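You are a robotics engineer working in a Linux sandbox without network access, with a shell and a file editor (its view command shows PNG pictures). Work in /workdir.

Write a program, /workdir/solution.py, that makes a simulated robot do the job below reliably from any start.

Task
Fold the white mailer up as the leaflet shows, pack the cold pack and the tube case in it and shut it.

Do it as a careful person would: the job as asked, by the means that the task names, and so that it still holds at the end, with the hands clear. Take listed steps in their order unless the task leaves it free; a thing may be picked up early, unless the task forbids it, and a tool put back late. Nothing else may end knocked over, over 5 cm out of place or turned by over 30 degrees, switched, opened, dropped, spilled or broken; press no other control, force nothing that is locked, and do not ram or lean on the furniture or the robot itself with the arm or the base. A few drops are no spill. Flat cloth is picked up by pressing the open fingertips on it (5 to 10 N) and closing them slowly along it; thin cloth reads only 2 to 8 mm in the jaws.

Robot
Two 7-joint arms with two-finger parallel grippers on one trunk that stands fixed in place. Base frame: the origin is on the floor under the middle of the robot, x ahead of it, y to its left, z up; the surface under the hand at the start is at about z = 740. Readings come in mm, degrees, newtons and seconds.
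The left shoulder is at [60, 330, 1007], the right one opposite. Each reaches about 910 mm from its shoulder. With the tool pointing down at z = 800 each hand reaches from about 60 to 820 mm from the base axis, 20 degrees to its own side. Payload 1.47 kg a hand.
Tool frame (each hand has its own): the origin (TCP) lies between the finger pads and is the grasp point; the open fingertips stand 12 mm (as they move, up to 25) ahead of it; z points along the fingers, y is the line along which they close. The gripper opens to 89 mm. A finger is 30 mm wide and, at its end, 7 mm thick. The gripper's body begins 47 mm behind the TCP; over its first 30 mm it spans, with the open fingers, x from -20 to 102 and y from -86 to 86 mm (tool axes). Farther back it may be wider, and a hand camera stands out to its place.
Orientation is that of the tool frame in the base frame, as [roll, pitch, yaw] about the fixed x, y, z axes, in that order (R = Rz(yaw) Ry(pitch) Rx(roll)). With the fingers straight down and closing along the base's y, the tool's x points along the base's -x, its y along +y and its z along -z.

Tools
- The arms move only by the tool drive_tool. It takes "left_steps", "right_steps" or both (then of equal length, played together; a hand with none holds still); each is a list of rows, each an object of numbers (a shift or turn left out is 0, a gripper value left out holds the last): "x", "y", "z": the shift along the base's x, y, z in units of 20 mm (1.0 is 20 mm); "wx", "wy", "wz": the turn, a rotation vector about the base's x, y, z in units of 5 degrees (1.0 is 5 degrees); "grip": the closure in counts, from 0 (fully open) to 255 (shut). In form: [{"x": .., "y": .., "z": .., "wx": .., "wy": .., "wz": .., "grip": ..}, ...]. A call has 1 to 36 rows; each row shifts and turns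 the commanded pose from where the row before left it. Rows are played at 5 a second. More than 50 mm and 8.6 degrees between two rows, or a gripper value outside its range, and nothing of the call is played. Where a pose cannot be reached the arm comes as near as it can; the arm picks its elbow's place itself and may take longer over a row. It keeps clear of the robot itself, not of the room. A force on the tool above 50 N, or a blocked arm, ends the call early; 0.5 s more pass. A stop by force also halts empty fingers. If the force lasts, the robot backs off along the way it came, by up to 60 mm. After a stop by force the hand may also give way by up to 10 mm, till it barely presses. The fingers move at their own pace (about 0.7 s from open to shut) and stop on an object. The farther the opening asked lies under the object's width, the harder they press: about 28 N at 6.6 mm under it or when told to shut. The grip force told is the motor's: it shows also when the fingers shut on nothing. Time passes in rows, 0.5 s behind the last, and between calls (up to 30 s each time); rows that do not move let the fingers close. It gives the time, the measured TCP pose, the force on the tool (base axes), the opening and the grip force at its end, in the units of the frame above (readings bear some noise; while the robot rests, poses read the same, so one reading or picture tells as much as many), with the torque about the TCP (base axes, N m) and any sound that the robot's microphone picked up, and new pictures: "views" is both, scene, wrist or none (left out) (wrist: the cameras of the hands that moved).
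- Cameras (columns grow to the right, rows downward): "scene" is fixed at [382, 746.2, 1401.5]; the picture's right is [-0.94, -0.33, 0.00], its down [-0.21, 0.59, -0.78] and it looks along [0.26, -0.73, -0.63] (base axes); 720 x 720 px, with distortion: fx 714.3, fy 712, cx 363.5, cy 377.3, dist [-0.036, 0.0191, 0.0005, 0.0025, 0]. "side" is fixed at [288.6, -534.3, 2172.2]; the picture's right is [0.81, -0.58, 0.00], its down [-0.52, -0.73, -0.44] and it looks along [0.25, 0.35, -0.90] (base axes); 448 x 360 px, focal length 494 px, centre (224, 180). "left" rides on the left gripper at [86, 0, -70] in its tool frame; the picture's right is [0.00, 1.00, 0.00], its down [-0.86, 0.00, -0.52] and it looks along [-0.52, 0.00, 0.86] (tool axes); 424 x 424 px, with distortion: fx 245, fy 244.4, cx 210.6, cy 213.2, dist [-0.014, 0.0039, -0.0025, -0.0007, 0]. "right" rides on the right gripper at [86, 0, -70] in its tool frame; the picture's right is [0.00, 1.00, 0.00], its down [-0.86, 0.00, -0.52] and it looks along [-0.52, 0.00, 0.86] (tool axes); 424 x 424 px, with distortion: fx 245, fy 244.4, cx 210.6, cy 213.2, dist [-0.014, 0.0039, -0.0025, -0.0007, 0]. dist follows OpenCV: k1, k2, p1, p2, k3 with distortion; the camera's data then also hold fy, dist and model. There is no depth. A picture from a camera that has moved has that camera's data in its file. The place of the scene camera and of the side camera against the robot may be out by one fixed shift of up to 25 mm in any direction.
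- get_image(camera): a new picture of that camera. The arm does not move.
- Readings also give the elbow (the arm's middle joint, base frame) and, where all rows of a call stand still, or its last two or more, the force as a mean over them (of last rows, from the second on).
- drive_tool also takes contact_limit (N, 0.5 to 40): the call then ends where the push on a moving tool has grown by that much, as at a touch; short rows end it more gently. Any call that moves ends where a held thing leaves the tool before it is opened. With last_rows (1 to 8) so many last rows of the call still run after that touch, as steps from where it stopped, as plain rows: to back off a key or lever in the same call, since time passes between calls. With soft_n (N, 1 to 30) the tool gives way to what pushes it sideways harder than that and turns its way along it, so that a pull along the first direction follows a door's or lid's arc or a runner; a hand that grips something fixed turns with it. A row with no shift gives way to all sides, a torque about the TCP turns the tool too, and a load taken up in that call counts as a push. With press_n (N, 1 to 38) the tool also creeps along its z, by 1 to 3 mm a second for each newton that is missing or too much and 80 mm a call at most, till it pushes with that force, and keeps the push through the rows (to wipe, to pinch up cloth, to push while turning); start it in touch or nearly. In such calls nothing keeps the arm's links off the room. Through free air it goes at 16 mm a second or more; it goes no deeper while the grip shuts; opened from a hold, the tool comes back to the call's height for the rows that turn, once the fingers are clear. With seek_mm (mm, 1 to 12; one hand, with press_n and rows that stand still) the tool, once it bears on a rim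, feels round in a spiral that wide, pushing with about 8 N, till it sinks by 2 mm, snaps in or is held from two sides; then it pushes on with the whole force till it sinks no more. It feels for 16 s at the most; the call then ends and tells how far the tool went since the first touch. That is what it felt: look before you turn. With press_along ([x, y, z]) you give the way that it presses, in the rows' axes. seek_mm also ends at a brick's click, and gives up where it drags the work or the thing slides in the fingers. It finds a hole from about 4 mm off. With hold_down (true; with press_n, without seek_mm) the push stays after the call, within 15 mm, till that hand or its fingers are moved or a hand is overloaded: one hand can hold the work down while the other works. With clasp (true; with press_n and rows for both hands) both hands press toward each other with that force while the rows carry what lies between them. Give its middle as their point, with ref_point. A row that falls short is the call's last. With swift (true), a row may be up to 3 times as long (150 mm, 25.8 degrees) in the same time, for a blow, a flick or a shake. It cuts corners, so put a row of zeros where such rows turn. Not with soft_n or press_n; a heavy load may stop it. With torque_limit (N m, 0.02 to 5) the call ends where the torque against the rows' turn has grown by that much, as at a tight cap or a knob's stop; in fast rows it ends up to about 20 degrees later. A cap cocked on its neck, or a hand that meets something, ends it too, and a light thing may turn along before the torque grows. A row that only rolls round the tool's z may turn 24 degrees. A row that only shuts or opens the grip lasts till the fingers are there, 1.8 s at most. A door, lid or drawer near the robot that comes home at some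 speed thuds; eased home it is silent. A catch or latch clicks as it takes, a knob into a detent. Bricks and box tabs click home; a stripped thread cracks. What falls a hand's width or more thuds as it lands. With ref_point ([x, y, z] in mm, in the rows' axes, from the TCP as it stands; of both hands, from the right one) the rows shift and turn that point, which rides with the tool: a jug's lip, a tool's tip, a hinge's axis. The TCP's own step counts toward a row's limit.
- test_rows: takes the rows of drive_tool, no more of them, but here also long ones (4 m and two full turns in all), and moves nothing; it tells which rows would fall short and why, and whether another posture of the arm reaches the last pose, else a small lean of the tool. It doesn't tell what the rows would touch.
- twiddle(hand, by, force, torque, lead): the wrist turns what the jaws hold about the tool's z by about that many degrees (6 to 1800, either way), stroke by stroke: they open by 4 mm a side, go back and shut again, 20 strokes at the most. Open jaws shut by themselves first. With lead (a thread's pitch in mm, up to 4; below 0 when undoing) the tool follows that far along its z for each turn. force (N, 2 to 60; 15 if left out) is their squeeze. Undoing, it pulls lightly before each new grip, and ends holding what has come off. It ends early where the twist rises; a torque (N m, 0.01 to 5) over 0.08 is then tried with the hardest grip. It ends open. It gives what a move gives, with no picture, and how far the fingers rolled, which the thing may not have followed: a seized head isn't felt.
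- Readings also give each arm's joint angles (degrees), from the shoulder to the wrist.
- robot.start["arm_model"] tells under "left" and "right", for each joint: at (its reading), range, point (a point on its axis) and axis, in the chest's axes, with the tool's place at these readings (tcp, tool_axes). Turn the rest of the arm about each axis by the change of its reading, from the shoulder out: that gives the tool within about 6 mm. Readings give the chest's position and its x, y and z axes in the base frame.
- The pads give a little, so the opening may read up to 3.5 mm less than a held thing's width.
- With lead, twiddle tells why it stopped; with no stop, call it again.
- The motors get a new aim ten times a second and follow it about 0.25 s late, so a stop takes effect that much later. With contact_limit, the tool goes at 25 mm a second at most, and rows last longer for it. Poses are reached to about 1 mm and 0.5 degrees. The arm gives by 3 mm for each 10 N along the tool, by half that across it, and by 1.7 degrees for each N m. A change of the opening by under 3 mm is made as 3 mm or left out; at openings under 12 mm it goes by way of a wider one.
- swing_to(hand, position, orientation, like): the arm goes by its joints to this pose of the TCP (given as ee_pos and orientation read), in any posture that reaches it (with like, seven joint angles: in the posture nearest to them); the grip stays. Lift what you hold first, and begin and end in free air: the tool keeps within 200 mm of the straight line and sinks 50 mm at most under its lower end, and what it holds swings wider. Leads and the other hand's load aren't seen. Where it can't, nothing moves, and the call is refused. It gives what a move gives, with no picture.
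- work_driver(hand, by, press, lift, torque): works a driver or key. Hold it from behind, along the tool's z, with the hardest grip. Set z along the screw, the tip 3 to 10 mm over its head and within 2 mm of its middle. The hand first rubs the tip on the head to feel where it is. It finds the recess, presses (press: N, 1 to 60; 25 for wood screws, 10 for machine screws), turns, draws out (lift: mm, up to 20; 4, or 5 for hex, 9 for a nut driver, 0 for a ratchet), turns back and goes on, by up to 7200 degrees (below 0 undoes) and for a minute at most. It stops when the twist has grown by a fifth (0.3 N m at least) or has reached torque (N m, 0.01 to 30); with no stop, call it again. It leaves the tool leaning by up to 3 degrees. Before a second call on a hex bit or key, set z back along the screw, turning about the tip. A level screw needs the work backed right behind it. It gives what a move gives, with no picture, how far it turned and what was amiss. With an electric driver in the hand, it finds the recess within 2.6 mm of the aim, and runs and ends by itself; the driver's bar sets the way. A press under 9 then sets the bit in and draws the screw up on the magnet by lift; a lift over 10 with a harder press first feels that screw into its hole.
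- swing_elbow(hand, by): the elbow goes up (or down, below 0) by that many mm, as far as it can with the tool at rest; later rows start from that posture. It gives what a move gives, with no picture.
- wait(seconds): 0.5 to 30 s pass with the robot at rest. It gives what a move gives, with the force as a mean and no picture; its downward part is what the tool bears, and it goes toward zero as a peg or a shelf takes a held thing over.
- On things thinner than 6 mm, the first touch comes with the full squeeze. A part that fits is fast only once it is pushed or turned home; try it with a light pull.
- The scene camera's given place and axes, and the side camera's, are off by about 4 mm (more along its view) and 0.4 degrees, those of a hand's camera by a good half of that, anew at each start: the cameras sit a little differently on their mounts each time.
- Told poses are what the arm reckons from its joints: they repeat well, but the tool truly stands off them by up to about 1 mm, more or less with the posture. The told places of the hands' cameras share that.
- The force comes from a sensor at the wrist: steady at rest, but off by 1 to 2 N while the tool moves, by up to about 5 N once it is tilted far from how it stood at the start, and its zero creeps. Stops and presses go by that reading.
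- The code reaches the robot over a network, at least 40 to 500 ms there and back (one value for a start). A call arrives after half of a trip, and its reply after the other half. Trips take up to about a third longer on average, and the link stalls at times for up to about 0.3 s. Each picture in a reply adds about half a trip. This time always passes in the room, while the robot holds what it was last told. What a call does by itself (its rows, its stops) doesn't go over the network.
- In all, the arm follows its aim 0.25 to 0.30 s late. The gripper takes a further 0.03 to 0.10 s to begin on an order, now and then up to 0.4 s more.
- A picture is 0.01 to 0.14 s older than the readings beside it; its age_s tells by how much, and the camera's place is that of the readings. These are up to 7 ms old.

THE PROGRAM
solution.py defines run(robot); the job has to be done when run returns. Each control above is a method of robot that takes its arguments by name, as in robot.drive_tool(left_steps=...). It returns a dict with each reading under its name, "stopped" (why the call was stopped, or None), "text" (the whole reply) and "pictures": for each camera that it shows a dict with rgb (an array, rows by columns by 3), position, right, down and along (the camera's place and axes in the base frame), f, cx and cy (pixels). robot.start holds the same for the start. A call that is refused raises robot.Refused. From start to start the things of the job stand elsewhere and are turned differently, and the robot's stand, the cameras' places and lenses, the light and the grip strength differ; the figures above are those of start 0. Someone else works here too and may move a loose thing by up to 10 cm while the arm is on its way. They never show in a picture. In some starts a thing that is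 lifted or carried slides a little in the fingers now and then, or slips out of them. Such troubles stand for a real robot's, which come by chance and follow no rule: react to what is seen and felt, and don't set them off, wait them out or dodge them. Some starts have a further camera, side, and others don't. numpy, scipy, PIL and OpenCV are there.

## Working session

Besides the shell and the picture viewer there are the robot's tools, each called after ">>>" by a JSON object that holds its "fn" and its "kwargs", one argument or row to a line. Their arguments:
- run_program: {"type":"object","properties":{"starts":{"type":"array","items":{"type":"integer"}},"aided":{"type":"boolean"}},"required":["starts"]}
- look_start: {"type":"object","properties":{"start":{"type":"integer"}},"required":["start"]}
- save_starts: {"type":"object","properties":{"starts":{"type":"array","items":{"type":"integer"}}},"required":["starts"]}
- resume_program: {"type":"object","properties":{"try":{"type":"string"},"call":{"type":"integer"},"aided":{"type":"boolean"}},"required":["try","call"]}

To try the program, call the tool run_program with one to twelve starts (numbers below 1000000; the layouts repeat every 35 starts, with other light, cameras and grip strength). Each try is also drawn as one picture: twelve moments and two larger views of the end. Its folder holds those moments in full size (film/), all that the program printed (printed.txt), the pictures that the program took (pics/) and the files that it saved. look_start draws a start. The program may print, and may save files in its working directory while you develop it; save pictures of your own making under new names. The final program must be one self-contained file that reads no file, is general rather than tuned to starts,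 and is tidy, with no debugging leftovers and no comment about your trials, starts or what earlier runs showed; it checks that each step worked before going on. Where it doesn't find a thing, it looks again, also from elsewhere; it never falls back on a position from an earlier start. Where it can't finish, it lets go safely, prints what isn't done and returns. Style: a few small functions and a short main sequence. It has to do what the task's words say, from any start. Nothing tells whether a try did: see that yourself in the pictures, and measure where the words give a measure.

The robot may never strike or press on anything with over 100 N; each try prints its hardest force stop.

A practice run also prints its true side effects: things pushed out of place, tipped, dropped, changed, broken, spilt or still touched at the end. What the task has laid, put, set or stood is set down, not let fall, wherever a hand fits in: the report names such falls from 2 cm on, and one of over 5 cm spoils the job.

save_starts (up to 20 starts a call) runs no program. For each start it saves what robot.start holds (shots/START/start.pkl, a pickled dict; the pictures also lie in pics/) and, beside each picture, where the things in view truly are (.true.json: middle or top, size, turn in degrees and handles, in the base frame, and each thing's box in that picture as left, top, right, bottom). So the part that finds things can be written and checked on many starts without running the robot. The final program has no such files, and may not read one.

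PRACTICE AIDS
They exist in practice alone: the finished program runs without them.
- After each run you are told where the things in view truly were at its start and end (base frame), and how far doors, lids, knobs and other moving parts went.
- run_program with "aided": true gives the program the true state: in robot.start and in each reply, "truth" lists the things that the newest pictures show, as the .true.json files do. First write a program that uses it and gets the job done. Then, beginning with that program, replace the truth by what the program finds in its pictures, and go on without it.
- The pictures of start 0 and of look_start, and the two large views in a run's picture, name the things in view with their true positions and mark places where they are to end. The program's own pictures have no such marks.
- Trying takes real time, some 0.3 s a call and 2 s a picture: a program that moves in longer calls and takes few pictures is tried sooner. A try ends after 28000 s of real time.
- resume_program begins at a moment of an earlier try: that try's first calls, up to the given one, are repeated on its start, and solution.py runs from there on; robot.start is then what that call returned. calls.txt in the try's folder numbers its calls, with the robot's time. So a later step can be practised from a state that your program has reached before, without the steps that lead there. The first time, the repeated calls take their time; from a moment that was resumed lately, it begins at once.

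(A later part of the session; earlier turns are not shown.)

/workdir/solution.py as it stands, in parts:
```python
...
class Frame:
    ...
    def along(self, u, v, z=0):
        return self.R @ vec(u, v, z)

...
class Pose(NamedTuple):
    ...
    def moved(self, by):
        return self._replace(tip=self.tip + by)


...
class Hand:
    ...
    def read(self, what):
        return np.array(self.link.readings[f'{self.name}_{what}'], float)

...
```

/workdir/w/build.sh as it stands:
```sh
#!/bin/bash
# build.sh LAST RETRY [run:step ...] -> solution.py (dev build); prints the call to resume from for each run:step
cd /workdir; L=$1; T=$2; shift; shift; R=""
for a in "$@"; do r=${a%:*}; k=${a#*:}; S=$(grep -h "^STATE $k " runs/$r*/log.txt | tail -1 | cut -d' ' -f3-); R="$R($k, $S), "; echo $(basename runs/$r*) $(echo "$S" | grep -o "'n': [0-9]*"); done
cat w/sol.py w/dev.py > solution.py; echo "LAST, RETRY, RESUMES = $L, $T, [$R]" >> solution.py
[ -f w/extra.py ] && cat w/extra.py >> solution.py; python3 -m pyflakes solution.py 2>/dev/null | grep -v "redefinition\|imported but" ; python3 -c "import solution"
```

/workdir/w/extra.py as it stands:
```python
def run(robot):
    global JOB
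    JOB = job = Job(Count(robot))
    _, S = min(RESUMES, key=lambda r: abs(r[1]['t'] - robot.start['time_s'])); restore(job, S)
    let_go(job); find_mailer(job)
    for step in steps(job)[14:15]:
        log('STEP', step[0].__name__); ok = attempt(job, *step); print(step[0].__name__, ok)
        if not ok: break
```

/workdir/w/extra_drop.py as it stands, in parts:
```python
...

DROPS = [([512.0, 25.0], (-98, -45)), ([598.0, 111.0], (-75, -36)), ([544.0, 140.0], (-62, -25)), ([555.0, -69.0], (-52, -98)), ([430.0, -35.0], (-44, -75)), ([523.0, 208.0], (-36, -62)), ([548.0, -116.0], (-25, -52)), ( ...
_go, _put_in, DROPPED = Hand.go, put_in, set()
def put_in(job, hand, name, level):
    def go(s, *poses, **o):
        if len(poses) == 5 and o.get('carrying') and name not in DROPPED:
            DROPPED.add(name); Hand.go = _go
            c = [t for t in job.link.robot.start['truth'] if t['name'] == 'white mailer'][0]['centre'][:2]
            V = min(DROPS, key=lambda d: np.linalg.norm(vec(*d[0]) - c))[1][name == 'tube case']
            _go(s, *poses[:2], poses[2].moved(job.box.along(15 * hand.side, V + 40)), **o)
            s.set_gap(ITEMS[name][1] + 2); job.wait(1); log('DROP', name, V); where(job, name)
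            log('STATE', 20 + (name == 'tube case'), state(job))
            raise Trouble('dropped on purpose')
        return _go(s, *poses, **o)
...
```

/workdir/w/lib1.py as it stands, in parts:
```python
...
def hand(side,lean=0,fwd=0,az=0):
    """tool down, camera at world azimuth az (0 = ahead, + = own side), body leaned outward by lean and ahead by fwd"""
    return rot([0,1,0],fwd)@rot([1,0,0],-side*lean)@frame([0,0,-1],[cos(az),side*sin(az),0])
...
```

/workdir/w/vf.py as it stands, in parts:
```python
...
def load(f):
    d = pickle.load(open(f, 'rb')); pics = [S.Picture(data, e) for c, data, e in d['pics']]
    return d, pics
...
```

```bash
cd /workdir; sed -n 930,1340p w/sol.py
```

```text
    hand.go(on_front_wall(box, s), rows=7)
    require(hand.grips(CARD), 'the front wall is not in the jaws')
    job.holder = hand
    job.expect('front wall', 90, 1)


def release_front_wall(job):
    hand, box = job.holder, job.box
    if hand:
        hand.set_gap(22)
        hand.shift(Z * 55, step=20)
        hand.resync()
        hand.go(Pose(box(170 * hand.side, -75, 130), hand.aim.R))
        forget_hold(job)


def forget_hold(job):
    if job.holder and not job.rolled:
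        job.expect('front wall', 85, 5)
    job.holder = None


def hold_with(job, side):
    """Has that hand hold the box down by its front wall; returns the other one."""
    hand = job.hands[side]
    if job.holder is not hand or not hand.grips(CARD):
        release_front_wall(job)
        look(job)
        if not on_bench(job):
            turn_to_bench(job)
            return hold_with(job, side)
        hand.go(Pose(job.box(170 * side, -75, 130), job.box.tool(side, camera=90)))
        grip_front_wall(job, hand)
        hand.bear_down(10)
        require(look(job, slack=4) < 15, 'the mailer has been moved')
    return job.hands[-side]


def on_bench(job):
    bench = bench_place(job)
    return np.linalg.norm(job.box.origin - bench.origin) < 35 and abs(wrap(job.box.yaw - bench.yaw)) < 12


def turn_to_bench(job):
    """Carries the box by its front wall, just clear of the table."""
    s, bench = 1 if cos(job.box.yaw) > 0 else -1, bench_place(job)
    hand, other = job.hands[s], job.hands[-s]
    other.go(aside(bench, -s).moved(vec(0, -120 * s, 50)))
    over_lid(job, hand, job.box.tool(s, camera=90))
    grip_front_wall(job, hand)
    way = job.box.toward(bench, int(abs(wrap(bench.yaw - job.box.yaw)) / 5) + 2)
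    job.box = way[len(way) // 2]
    hand.go(*[on_front_wall(frame, s, z=36) for frame in way], on_front_wall(bench, s), step=20, carrying=True)
    hand.bear_down(10)
    job.box = bench
    look(job, slack=8)
    require(on_bench(job), 'the mailer has not come along')


# ---------------------------------------------------------------- ears, side walls and lid

def tip_path(box, side, lean, *points):
    return [Pose(box(side * u, v, z), box.tool(side, lean), 0) for u, v, z in points]


def fold_ears(job, side):
    """Sweeps both ears of one end in and far past square, so that they spring back to square."""
    hand = hold_with(job, -side)
    box = job.box
    front = (124, -82), (122, -65), (116, -46), (95, -30), (74, -8), (56, -22), (54, -25)
    back = (124, 95), (122, 70), (116, 50), (95, 32), (74, 10), (56, 24), (54, 30)
    ears = [f'{hand.name} front ear', f'{hand.name} back ear']
    hand.go(aside(box, side))
    for ear, end, keys, rest in zip(ears, (-1, 1), (front, back), (83, 93)):
        poses = tip_path(box, side, 55, *[(u, v, 16) for u, v in keys])
        job.expect(ear, rest, 5)
        hand.go(*tip_path(box, side, 55, (165, keys[0][1], 35)), poses[0])
        hand.go(*poses[1:], step=10)
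        job.wait(1)
        hand.go(*tip_path(box, side, 55, (60, 5 * end, 25), (130, 0, 110), (170, 0, 100)), step=20)
    hand.go(aside(box, side))
    look(job, back=0, slack=4)
    for ear in ears:
        require_past(job, ear, 0, job.pictures)


def straighten_back_wall(job, hand):
    """The wall top only passes over the back ear while the back wall is nearly upright."""
    box, s = job.box, hand.side
    hand.go(aside(box, s), *tip_path(box, s, 55, (165, 125, 110), (150, 125, 60), (70, 115, 30)))
    hand.go(*tip_path(box, s, 55, (70, 68, 30)), step=8)
    job.wait(10)
    hand.go(*tip_path(box, s, 55, (70, 110, 30), (150, 120, 60), (200, 60, 110)), step=15)
    job.expect('back wall', 86, 5)
    look(job, slack=4)
    require_angle(job, 'back wall', 82, 96)


def over_side_wall(box, side, u, z, rise, gap):
    """The pose with the inner jaw's tip at u, z and the body rising outward at that angle."""
    across = box.along(-side * sin(rise), 0, cos(rise))
    return fingertips(box(side * u, -5, z) - across * gap / 2, box.tool(side, 90 - rise), gap)


def seat_tabs(hand, box):
    """Pinches the double wall low down and draws it toward the floor till both tabs have clicked."""
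    pinch = (62, 22, 90, 34), (72, 20, 90, 24), (79, 21, 90, 17), (85, 24, 90, 10)
    for _ in range(3):
        hand.go(*[over_side_wall(box, hand.side, *key) for key in pinch], step=6, rows=3)
        hand.set_gap(0)
        pulled = 0
        while hand.link.clicks < TABS and pulled < 24:
            hand.shift(-4 * Z, rows=3)
            pulled += 4
        hand.shift(0.7 * pulled * Z)
        hand.set_gap(35)
        if hand.link.clicks >= TABS:
            return


def under_side_wall(box, side):
    """The way to the place beside a side wall from which a finger goes in under it."""
    pose = behind_panel(box, (side * 93.2, 0), (side, 0), 18, 129, -25).moved(box.along(45 * side, 0))
    return pose.moved(Z * 90), pose


def raise_side_wall(job, side):
    """Lifts the box to get a finger under one end and bends that wall up so far that it stays off the table."""
    hand = hold_with(job, -side)
    box, holder = job.box, job.holder
    poses = sweep(box, (side * 93.2, 0), (side, 0), (18, 129, -25), (56, 129, -25))
    hand.go(*under_side_wall(box, side))
    holder.shift(Z * 55, step=15, carrying=True)
    hand.go(poses[0], step=15)
    require(holder.grips(CARD), 'the mailer has slipped out')
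    holder.shift(-Z * 55, step=15, carrying=True)
    holder.bear_down(10)
    job.expect(f'{hand.name} outer wall', 19, 6)
    job.expect(f'{hand.name} wall top', 2, 2)
    job.expect(f'{hand.name} inner wall', 2, 2)
    hand.go(*poses, *poses[::-1], *under_side_wall(box, side)[::-1], step=20)
    look(job, slack=4)
    require_angle(job, f'{hand.name} outer wall', 11, 40)
    job.link.clicks = 0


def roll_side_wall(job, side):
    """Sweeps the outer wall upright and rolls the inner wall over the ears till its tabs are in their slots."""
    hand = hold_with(job, -side)
    if job.link.clicks < TABS and not job.rolled:
        straighten_back_wall(job, hand)
    box = job.box
    for part, angle in (('outer wall', 90), ('wall top', 80), ('inner wall', 99), ('front ear', 90), ('back ear', 90)):
        job.expect(f'{hand.name} {part}', angle, 0.5)
    if job.link.clicks < TABS:
        hand.go(*under_side_wall(box, side))
        hand.go(*sweep(box, (side * 93.2, 0), (side, 0), (18, 129, -25), (60, 129, -20), (90, 125, -5)), step=20)
        over = (73, 91, 60, 20), (56, 81, 68, 48), (53, 68, 72, 48), (53, 50, 78, 45), (54, 34, 85, 43)
        hand.go(*[over_side_wall(box, side, *key) for key in over], step=6, rows=3)
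        seat_tabs(hand, box)
        hand.shift(Z * 100)
        hand.go(aside(box, side))
    require(job.link.clicks >= TABS, f'the {hand.name} tabs have not clicked')
    job.rolled.add(side)
    job.bent_from.clear()
    job.expect('back wall', 89, 1)
    look(job, slack=4)


def on_lid(angle, along, off=0):
    """v and z of a point on a panel that starts at the origin and leans forward from upright by angle."""
    return along * vec(-sin(angle), cos(angle)) + off * vec(cos(angle), sin(angle))


def fold_flap(job, side):
    """Grips the tuck flap from the side and turns it so far that it keeps enough spring to hold the lid shut."""
    def grip(angle, u, gap):
        flap = box.along(0, -sin(angle), cos(angle))
        return fingertips(box(side * u, 57, 169) + 36 * flap, pointing(box.along(-side, 0), flap), gap)

    hand = hold_with(job, -side)
    box, start = job.box, job.angles['flap']
    if start > 45:
        return
    hand.go(aside(box, side).moved(Z * 50), grip(start, 165, 45), grip(start, 60, 45), step=30)
    hand.go(grip(start, 60, 0), rows=6)
    require(hand.grips(CARD), 'the flap is not in the jaws')
    job.expect('flap', 55, 8)
    hand.go(*[grip(angle, 60, 0) for angle in np.linspace(start, 120, 16)])
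    hand.go(*[grip(angle, 60, 0) for angle in np.linspace(120, 70, 8)])
    hand.go(grip(70, 60, 25), rows=3)
    hand.go(grip(70, 180, 25), aside(box, side))
    look(job, slack=4)
    require_angle(job, 'flap', 40, 80)


def fold_wing(job, side, lean_lid=False):
    """Sweeps a lid wing flat onto the lid, so that it springs back to square.

    With lean_lid the push goes on and leaves the lid leaning back, out of the way of the packing hand.
    """
    def beside_lid(u, off):
        return u, *(HINGE + on_lid(lid, 58, off))

    def leaning(angle):
        return 34, *(HINGE + (-15, 11) + on_lid(-angle, 58, -6))

    hand = hold_with(job, -side)
    box, lid, wing = job.box, job.angles['lid'], f'{hand.name} wing'
    keys = (118, 16), (112, -6), (90, -26), (66, -44), (44, -30), (34, -12)
    job.expect(wing, 94, 2)
    hand.go(aside(box, side), *tip_path(box, side, 80, (175, 30, 135), beside_lid(165, 51), beside_lid(122, 46)))
    hand.go(*tip_path(box, side, 80, *[beside_lid(*key) for key in keys]), step=10)
    if lean_lid:
        job.expect('lid', -30, 8)
        angles = [a for a in (12, 24, 36, 48, 58, 68) if a > -lid] + [74, 74, 74, 56, 38, 20]
        hand.go(*tip_path(box, side, 80, *map(leaning, angles)))
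    hand.go(*tip_path(box, side, 80, (42, -20, 126), (160, -25, 135)), step=20)
    hand.go(aside(box, side))
    look(job, slack=4)
    hand.go(Pose(job.box(60 * side, 110, 265), job.box.tool(side)))
    require_past(job, wing, 72, [hand.picture()], 0.25)
    hand.go(viewpoint(job, hand))
    if lean_lid:
        require_angle(job, 'lid', -45, -15)


# ---------------------------------------------------------------- packing and shutting

def look_inside(job, hand, name, level):
    """Where the item lies in the box, or None."""
    look(job)
    hand.go(hand.within_reach(Pose(job.box(0, -70, 210), job.box.tool(hand.side, camera=90), FULL_GAP)))
    item = find_item([hand.picture()], name, job.edge, level)
    hand.go(viewpoint(job, hand))
    return item if item and (np.abs(job.box.local(item.origin)[:2]) < (80, 50)).all() else None


def slide_item(hand, item, top, goal, R):
    """Feels for the item's top and draws it to goal under the shut fingertips; returns how high the top was."""
    hand.go(*[hand.within_reach(Pose(item(0, 0, z), R, 0)) for z in (190, 70)])
    hand.go(hand.within_reach(Pose(item(0, 0, top), R)), step=5, contact_limit=3)
    felt = hand.aim.tip[2] - TABLE
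    R = turn(Z, wrap(2 * (goal.yaw - item.yaw)) / 2) @ R
    drag({hand: [Pose(goal(0, 0, felt), hand.reaching(goal(0, 0, felt + 70), R))]})
    hand.go(hand.within_reach(Pose(goal(0, 0, 200), R)))
    return felt


def push_over(hand, item, away, R):
    """Tips an item that stands on its edge onto its face, with both fingers so that it does not spin."""
    across = item.along(0, np.sign(item.along(0, 1) @ away))
    way = [item(0, 0, z) + across * a for a, z in ((-50, 110), (-50, 38), (40, 38), (-20, 200))]
    hand.go(*[hand.within_reach(Pose(point, R, 50)) for point in way], step=8)


def clear_of_box(job, hand, name):
    """Where the item lies, once there is room for the open jaws between it and the box."""
    item = spot_item(job, name, job.pictures)
    u, v, _ = job.box.local(item.origin)
    away = job.box.along(u - np.clip(u, -96, 96), min(v + 57, 0))
    gap = np.linalg.norm(away)
    require(gap > 0, f'the {name} lies on the box')
    if gap > 90:
        return item
    goal = Frame(*(item.origin + away * (115 / gap - 1))[:2], item.yaw)
    R = tool(hand.side, camera=np.clip(np.degrees(np.arctan2(away[1] * hand.side, away[0])), -45, 90))
    if slide_item(hand, item, ITEMS[name][2], goal, R) > ITEMS[name][2] + 20:
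        push_over(hand, goal, away, R)
    look(job)
    return spot_item(job, name, job.pictures)


def put_in(job, hand, name, level):
    """Carries the item low over the table to the front wall, over that, and down on what lies there up to level."""
    def way(*points):
        return [holding_at(box(u * hand.side, v, 0), z, name, held, R) for u, v, z in points]

    pick(job, hand, name, clear_of_box(job, hand, name))
    box, R, held = job.box, job.box.tool(hand.side, camera=90), in_hand(hand, name)
    hand.go(*way((210, -108, 16), (90, -108, 16)), step=25, carrying=True)
    look(job, [job.hands[-hand.side]])
    box, R, held = job.box, job.box.tool(hand.side, camera=90), in_hand(hand, name)
    hand.go(*way((50, -108, 16), (40, -98, 80), (0, -40, 80), (0, -4, 80), (0, -3, 45)), step=25, carrying=True)
    if hand.go(*way((0, -3, level)), step=4, contact_limit=3, carrying=True):
        hand.shift(Z * 2)
    hand.set_gap(ITEMS[name][1] + 4)
    hand.go(Pose(box(0, -4, 85), R), Pose(box(0, -50, 95), R), Pose(box(170 * hand.side, -65, 130), R), step=20)


def in_lids_way(box, name, item):
    u, v, _ = box.local(block(item.origin, item.R, ITEMS[name])).T
    return np.abs(u).max() > ITEMS[name][0] / 2 + 11 or v.min() < -48


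def pack(job, name, side, level):
    hand = job.hands[side]
    release_front_wall(job)
    for _ in range(4):
        item = look_inside(job, hand, name, level)
        if not item:
            put_in(job, hand, name, level)
        elif in_lids_way(job.box, name, item):
            require(job.box.x > job.edge + 50, 'the box stands too close to the edge')
            middle = Frame(*job.box(0, -3, 0)[:2], job.box.yaw)
            slide_item(hand, item, level + ITEMS[name][2], middle, tool(side, camera=90))
        else:
            return
    raise Trouble(f'the {name} does not come to lie in the box')


def astride(box, side, lid, flap, along, tilt=0, spare=0):
    """Open jaws over the flap's crease: one holds the lid at its angle, the other the flap at its own."""
    front = on_lid(lid, 104.7) + on_lid(lid + flap, along, CARD / 2)
    gap = (CARD / 2 - front @ on_lid(lid, 0, 1)) / cos(lid - tilt) + spare
    v, z = HINGE + front + on_lid(tilt, 0, gap / 2)
    return fingertips(box(10 * side, v, z), box.tool(side, ahead=tilt, camera=90), gap)


def pressing_lid(box, side, lid, along, gap):
    v, z = HINGE - (gap / 2, 0) + on_lid(lid, along, CARD / 2)
    return fingertips(box(10 * side, v, z), box.tool(side, camera=90), gap)


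def shut_lid(job):
    """One hand holds the box by a side wall; the other keeps the flap bent in and brings the lid down."""
    holder, hand = job.hands[1], job.hands[-1]
    look(job)
    box, rest = job.box, job.angles['lid']
    R = box.tool(1, 12, camera=90)
    rim = fingertips(box(88.5, 0, 67) + 15 * R[:, 0], R, 40)
    holder.go(rim.moved(box.along(60, -25, 40)), rim.moved(box.along(0, -10, 14)), rim.moved(Z * 7), step=25)
    holder.go(rim, step=4)
    holder.bear_down(16)
    job.expect('lid', 90, 6)
    job.expect('flap', 90, 2)
    above = astride(box, -1, rest, 35, 48, rest, 14)
    hand.go(hand.aim.moved(Z * 80), above.moved(Z * 50), above)
    keys = [(rest, 58, 44, rest, 12), (rest, 80, 42, rest, 10), (rest, 100, 41, rest + 4, 8),
            (rest, 112, 40, 0.6 * rest, 3), (rest / 2, 112, 40, rest / 3), (0, 112, 40), (15, 112, 39),
            (30, 112, 38), (45, 113, 32)]
    hand.go(*[astride(box, -1, *key) for key in keys], step=5, rows=3)
    keys = [(50, 56, 44), (56, 55, 44), (62, 55, 44), (66, 55, 44),
            (73, 56, 52), (78, 66, 52), (83, 78, 52), (87, 88, 52), (90, 92, 52), (93, 92, 52)]
    hand.go(*[pressing_lid(box, -1, *key) for key in keys], step=5, rows=3)
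    hand.shift(Z * 60, step=15)
    lift_off(holder, 60)
    look(job)
    require_angle(job, 'lid', 84, 98)
    for angle in (72, 45, 10, -25):
        require_past(job, 'lid', angle, job.pictures)


# ---------------------------------------------------------------- main sequence

def let_go(job):
    """Sets down what is held, opens the hands and draws them back from whatever they touch."""
    forget_hold(job)
    job.wait(0.5)
    for hand in job.hands.values():
        with contextlib.suppress(Trouble):
            if any(hand.grips(width) for _, width, _ in ITEMS.values()):
                hand.shift(Z * (TABLE - hand.aim.tip[2]), step=5, contact_limit=6)
            hand.set_gap(min(hand.read('grip_width') + 10, FULL_GAP))
            hand.shift(-hand.aim.R[:, 2] * 70, step=15)
            hand.resync()
            hand.shift(Z * max(0, TABLE + 260 - hand.aim.tip[2]))


def attempt(job, step, *args):
    """Does a step and tells whether it worked; after trouble it lets go, finds the mailer again and starts over."""
    job.bent_from.clear()
    for again in range(6):
        try:
            if again:
                find_mailer(job)
            step(job, *args)
            return True
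        except Trouble as trouble:
            print(f'{step.__name__}: {trouble}')
            let_go(job)
    return False


def steps(job):
    s, pictures = job.lid_side, job.pictures
    return [
        (set_aside, 'cold pack', 1, pictures), (set_aside, 'tube case', -1, pictures),
        (raise_back_wall,), (raise_front_wall,), (turn_to_bench,),
        (fold_ears, -s), (fold_ears, s),
        (raise_side_wall, s), (roll_side_wall, s), (raise_side_wall, -s), (roll_side_wall, -s),
        (fold_flap, -s), (fold_wing, -s), (fold_wing, s, True),
        (pack, 'cold pack', 1, CARD), (pack, 'tube case', -1, CARD + ITEMS['cold pack'][2]),
        (shut_lid,),
    ]


def run(robot):
    job = Job(robot)
    if not attempt(job, survey):
        print('Nothing is done: the mailer was not found.')
        return
    to_do = steps(job)
    while to_do and attempt(job, *to_do[0]):
        del to_do[0]
    undone = ', '.join(step.__name__.replace('_', ' ') for step, *_ in to_do)
    print(f'Not done: {undone}.' if undone else 'The mailer is folded, packed and shut.')
```

```bash
cd /workdir; cat w/dev.py; cat w/ends.py
```

```text
# ================================================================ DEV HARNESS
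import pickle, sys, traceback, builtins
np.set_printoptions(precision=1, suppress=True, linewidth=200)
LOG = []
def log(*a):
    LOG.append(' '.join(map(str, a)))
    with open('log.txt', 'a') as f: f.write(LOG[-1] + '\n')
class Count:
    def __init__(s, r, n=0): s._r = r; s.n = n; s.start = r.start; s.Refused = r.Refused; s.T = {}; s.t = r.start['time_s']
    def __getattr__(s, k):
        def f(**a):
            s.n += 1; r = getattr(s._r, k)(**a); s.t = r.get('time_s', s.t)
            if getattr(s, '__dict__').get('stale') and k == 'get_image': s.T = {}; s.stale = False
            for t in r.get('truth') or []: s.T[t['name'].replace('white mailer ', '')] = t
            if k != 'get_image' and 'left_ft_force' in r:
                log('   #%d %s t%.0f' % (s.n, k[:5], s.t), *[f"{h[0]} {np.array(r[h+'_ee_pos']).round().astype(int)} F{np.array(r[h+'_ft_force'])} w{r[h+'_grip_width']} g{r[h+'_grasp_force']:.0f} J{np.round(r[h+'_joint angles']).astype(int)}" for h in ('left', 'right') if h + '_steps' in a or a.get('hand') == h or k == 'wait'], r['stopped'] or '', *re.findall(r'heard:.*', r['text']))
            return r
        return f
AB = lambda n: ''.join(w[0] for w in n.split()).upper() if n not in ('lid', 'flap', 'tuck flap') else n[-4:].upper()
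def truth_name(n):
    n = n.replace('left', 'R_').replace('right', 'left').replace('R_', 'right').replace('wing', 'lid wing')
    return 'tuck flap' if n == 'flap' else n
_fit, _fit_mailer, _locate = fit, fit_mailer, locate
def fit(*a, **k):
    fit.last = r = _fit(*a, **k); return r
HYP = []
def fit_mailer(*a):
    r = _fit_mailer(*a); HYP.append((r[0],) + fit.last); return r
def locate(job, pictures, slack=15, span=0, unsure=False):
    before = dict(box=(job.box.x, job.box.y, job.box.yaw), folds=dict(job.folds), slack=slack, call=job.link.robot.n, edge=job.edge, bent_from=dict(job.bent_from))
    HYP.clear(); good = _locate(job, pictures, slack, span, unsure); T = job.link.robot.T; m = T.get('white mailer')
    _, v, d, n = next((h for h in HYP if good and h[1][0] == job.box.x), HYP[0])
    err = np.round([v[0] - m['centre'][0], v[1] - m['centre'][1], wrap(v[2] - m['yaw'])], 1) if m else ''
    ang = ' '.join(f"{AB(k)}={a:.0f}" + (f"/{T[truth_name(k)]['now']:.0f}" if truth_name(k) in T else '') for k, a in zip(job.folds, v[3:]) if abs(a) > 3 and job.folds[k][1] > 0.6 and 'ear' not in k or abs(T.get(truth_name(k), {}).get('now', a) - a) > 5)
    S = slabs(Frame(*v[:3]), dict(zip(job.folds, v[3:])))
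    log('  fit #%d' % job.link.robot.n, 'ok' if good else 'BAD', v[:3], 'moved', v[:3] - before['box'], 'err', err, 'sd', d[:3], 'n %d/%d' % (n, sum(np.isfinite(p.sample(p.ground, p.silhouette(S)[3], np.nan)).sum() for p in pictures)), [int(h[0]) for h in HYP] if len(HYP) > 1 else '', 'sh %.3f' % bare_share(pictures, S), ang)
    before.update(truth=dict(T), pics=[p.raw for p in pictures]); job.link.robot.stale = True
    pickle.dump(before, open('fit%03d_%d.pkl' % (job.link.robot.n, slack), 'wb'))
    return good
_pinit = Picture.__init__
def _init(s, data, error): _pinit(s, data, error); Picture.last = s.raw = None, data, error.copy()
Picture.__init__ = _init
_find_item = find_item
def find_item(pictures, name, edge, level=0):
    r = _find_item(pictures, name, edge, level); t = JOB.link.robot.T.get(name)
    if len(pictures) == 1: pickle.dump(dict(pics=[p.raw for p in pictures], name=name, edge=edge, level=level, truth=t), open('item%03d.pkl' % JOB.link.robot.n, 'wb'))
    log('  item', name, r and vec(r.x, r.y, r.yaw), t and (t['centre'], t['yaw'], t['tilt'])); return r
_in_hand = in_hand
def in_hand(hand, name):
    r = _in_hand(hand, name); t = JOB.link.robot.T.get(name)
    pickle.dump(dict(pics=[Picture.last], name=name, aim=tuple(hand.aim), truth=t), open('hand%03d.pkl' % JOB.link.robot.n, 'wb'))
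    log('  in hand', fit.last[0], 'est', hand.aim.tip + hand.aim.R @ r[0], t and (t['centre'], t['yaw'], t['tilt'])); return r
_lay = lay_blank
def lay_blank(job):
    _lay(job); log('STATE', 2, state(job))
_let_go = let_go
def let_go(job):
    log('TROUBLE', repr(sys.exc_info()[1])[:200]); _let_go(job)
def peek(job, tag=''):
    job.link.robot.T = {}; job.link.robot.get_image(camera='scene'); T = job.link.robot.T; m = T.get('white mailer') or {}
    log('  peek', tag, m.get('centre'), m.get('yaw'), ' '.join(f"{AB(k)}={t['now']:.0f}" for k, t in sorted(T.items()) if abs(t.get('now') or 0) > 2))
def state(job):
    r = lambda a: np.round(np.array(a, float), 2).tolist()
    return repr(dict(box=r([job.box.x, job.box.y, job.box.yaw]), edge=r(job.edge), lid_side=job.lid_side, rolled=list(job.rolled), holder=job.holder and job.holder.side, folds={k: v for k, v in job.folds.items() if v != (0, 1)}, angles={k: round(float(v), 1) for k, v in job.angles.items() if abs(v) > 2}, err={s: r(h.camera_error) for s, h in job.hands.items()}, aim={s: [r(h.aim.tip), r(to_rotvec(h.aim.R))] for s, h in job.hands.items()}, n=job.link.robot.n, t=job.link.robot.t))
def restore(job, S):
    job.box = Frame(*S['box']); job.edge = S['edge']; job.lid_side = S['lid_side']; job.holder = S['holder'] and job.hands[S['holder']]
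    job.rolled = set(S.get('rolled', [s for s, n in SIDES.items() if S['folds'].get(n + ' outer wall', [0])[0] == 90])); job.folds.update(S['folds']); job.angles.update(S['angles']); job.link.robot.n = S['n']
    for s, h in job.hands.items():
        h.camera_error[:] = S['err'][s]; h.aim = Pose(vec(*S['aim'][s][0]), from_rotvec(S['aim'][s][1]))
def run(robot):
    global JOB
    JOB = job = Job(Count(robot))
    try:
        FIRST = 0
        if robot.start['time_s'] > 1:
            FIRST, S = min(RESUMES, key=lambda r: sum(np.linalg.norm(vec(*r[1]['aim'][s][0]) - h.aim.tip) for s, h in job.hands.items()) + abs(r[1].get('t', 0) - robot.start['time_s']) * 0.01)
            restore(job, S)
        else:
            assert attempt(job, survey); log('survey', vec(job.box.x, job.box.y, job.box.yaw), 'edge %.1f' % job.edge, 's', job.lid_side, [h.camera_error for h in job.hands.values()])
        for k, step in enumerate(steps(job)):
            if k < FIRST or k > LAST: continue
            log('STATE', k, state(job)); log('STEP', k, step[0].__name__, 'call', job.link.robot.n, 't', job.link.robot.t)
            if RETRY: assert attempt(job, *step)
            else: step[0](job, *step[1:])
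        log('STATE', LAST + 1, state(job)); print('done; calls', job.link.robot.n)
    except Exception as e:
        log('FAIL', traceback.format_exc()); print('FAIL', [l for l in LOG if l.startswith('STEP')][-1:], repr(e)[:300], '|', traceback.format_exc().split('\n')[-6][:100].strip())
        for c in ('scene', 'left', 'right'): job.link.robot.get_image(camera=c)
        log('truth', {AB(k): t.get('now') for k, t in job.link.robot.T.items()})
_bare = bare_share
def bare_share(*a):
    bare_share.last = r = _bare(*a); return r
_past = require_past
def require_past(job, name, angle, pictures, share=0.5):
    if 'w' in name: pickle.dump(dict(pics=[p.raw for p in pictures], box=(job.box.x, job.box.y, job.box.yaw), angles=dict(job.angles)), open('wing%03d.pkl' % job.link.robot.n, 'wb'))
    try: _past(job, name, angle, pictures, share)
    finally: log('  past', name, angle, '%.2f' % bare_share.last, 'true', job.link.robot.T.get(truth_name(name), {}).get('now'))
"""ends.py RUN -> w/m.png : last look into the box and last picture of each try"""
import sys, glob, numpy as np, cv2
tiles=[]
for r in sorted(glob.glob(f'/workdir/runs/{sys.argv[1]}_*')):
    P=sorted(glob.glob(r+'/pics/*_left.png')+glob.glob(r+'/pics/*_right.png'))
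    t=[cv2.imread(p) for p in (P[-5],P[-1])]
    t=[cv2.resize(a[20:300,72:352],(250,250),interpolation=cv2.INTER_AREA) for a in t]
    t=np.hstack(t); cv2.putText(t,r.split('start')[-1],(5,20),0,0.7,(0,0,255),2); tiles.append(t)
while len(tiles)%3: tiles.append(tiles[0]*0)
cv2.imwrite('/workdir/w/m.png',np.vstack([np.hstack(tiles[i:i+3]) for i in range(0,len(tiles),3)]))
```

```bash
cd /workdir; python3 - <<'E'
import json,glob
for s in (0,6,11,13,16,17,24):
    f=sorted(glob.glob(f'shots/{s}/pics/*scene*.true.json'))[0]
    T=json.load(open(f)); T=T if isinstance(T,list) else T.get('things',T)
    print(s,[(t['name'],t['centre']) for t in T if t['name'] in('white mailer',)])
E
ls runs | tail -8; grep -h "WHERE\|DROP" runs/076*/log.txt | head -40
```

```text
0 [('white mailer', [611.0, 19.0, 741.0])]
6 [('white mailer', [684.0, -31.0, 741.0])]
11 [('white mailer', [609.0, -3.0, 741.0])]
13 [('white mailer', [672.0, 162.0, 741.0])]
16 [('white mailer', [596.0, 60.0, 741.0])]
17 [('white mailer', [589.0, 20.0, 741.0])]
24 [('white mailer', [636.0, 158.0, 741.0])]
080_start124
080_start125
080_start126
080_start127
080_start128
081_start104
082_start74
083_start74
DROP cold pack -98
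WHERE cold pack (array([ 18., -97.,   8.]), 88.0, 0) box [466.0, -1.0, 741.0] 90.0
DROP tube case -45
WHERE tube case (array([-7., 10., 31.]), 108.0, 180) box [462.0, 0.0, 741.0] 90.0
DROP cold pack -75
WHERE cold pack (array([  15., -102.,   27.]), 89.0, 90) box [469.0, -3.0, 741.0] 90.0
DROP cold pack -25
WHERE cold pack (array([13., 21., 11.]), -91.0, 180) box [479.0, 3.0, 741.0] 90.0
DROP tube case -52
WHERE tube case (array([-14., -53.,  75.]), -90.0, 0) box [479.0, 3.0, 741.0] 90.0
DROP cold pack -57
WHERE cold pack (array([ 20., -85.,  27.]), -88.0, 90) box [470.0, 1.0, 741.0] 90.0
DROP cold pack -62
WHERE cold pack (array([   9. , -116.2,    8. ]), -86.0, 180) box [471.0, 1.0, 741.0] 91.0
DROP tube case -25
WHERE tube case (array([ -9., -22.,  31.]), 94.0, 0) box [470.0, 0.0, 741.0] 90.0
DROP cold pack -52
WHERE cold pack (array([20.8, 14.4, 11. ]), 91.0, 180) box [471.0, 5.0, 741.0] 89.0
DROP tube case -98
WHERE tube case (array([-10.3, -98.2,  11. ]), -95.0, 0) box [471.0, 5.0, 741.0] 89.0
DROP cold pack -44
WHERE cold pack (array([ 13.8, -10.2,  11. ]), -93.0, 180) box [470.0, -3.0, 741.0] 91.0
DROP tube case -75
WHERE tube case (array([-17.4, -79.7,  25. ]), -89.0, 46) box [470.0, -4.0, 741.0] 91.0
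```

```bash
cd /workdir; cp w/extra.py w/extra_resume.py; python3 - <<'E'
s=open('w/extra_drop.py').read()
a=s.index('DROPS = ['); b=s.index('\n',a)
s=s[:a]+"DROPS = [([684.0, -31.0], (-75, -98)), ([672.0, 162.0], (-98, 'low')), ([636.0, 158.0], (-57, -25)), ([611.0, 19.0], (-25, -75)), ([596.0, 60.0], (-52, -62)), ([589.0, 20.0], ('low', -45))]"+s[b:]
s=s.replace("            _go(s, *poses[:2], poses[2].moved(job.box.along(15 * hand.side, V + 40)), **o)\n",
"            _go(s, *([poses[0].moved(job.box.along(0, 8))] if V == 'low' else [*poses[:2], poses[2].moved(job.box.along(15 * hand.side, V + 40))]), **o)\n")
open('w/extra.py','w').write(s)
E
w/build.sh 20 True; tail -22 solution.py
```

```text
def where(job, name):
    job.link.robot.T = {}
    for c in ('scene', 'right', 'left'): job.link.robot.get_image(camera=c)
    t = job.link.robot.T.get(name); m = job.link.robot.T['white mailer']
    log('WHERE', name, t and (Frame(*m['centre'][:2], m['yaw']).local(vec(*t['centre'])), t['yaw'], t['tilt']), 'box', m['centre'], m['yaw'])

DROPS = [([684.0, -31.0], (-75, -98)), ([672.0, 162.0], (-98, 'low')), ([636.0, 158.0], (-57, -25)), ([611.0, 19.0], (-25, -75)), ([596.0, 60.0], (-52, -62)), ([589.0, 20.0], ('low', -45))]
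_go, _put_in, DROPPED = Hand.go, put_in, set()
def put_in(job, hand, name, level):
    def go(s, *poses, **o):
        if len(poses) == 5 and o.get('carrying') and name not in DROPPED:
            DROPPED.add(name); Hand.go = _go
            c = [t for t in job.link.robot.start['truth'] if t['name'] == 'white mailer'][0]['centre'][:2]
            V = min(DROPS, key=lambda d: np.linalg.norm(vec(*d[0]) - c))[1][name == 'tube case']
            _go(s, *([poses[0].moved(job.box.along(0, 8))] if V == 'low' else [*poses[:2], poses[2].moved(job.box.along(15 * hand.side, V + 40))]), **o)
            s.set_gap(ITEMS[name][1] + 2); job.wait(1); log('DROP', name, V); where(job, name)
            log('STATE', 20 + (name == 'tube case'), state(job))
            raise Trouble('dropped on purpose')
        return _go(s, *poses, **o)
    Hand.go = go
    try: _put_in(job, hand, name, level)
    finally: Hand.go = _go
```

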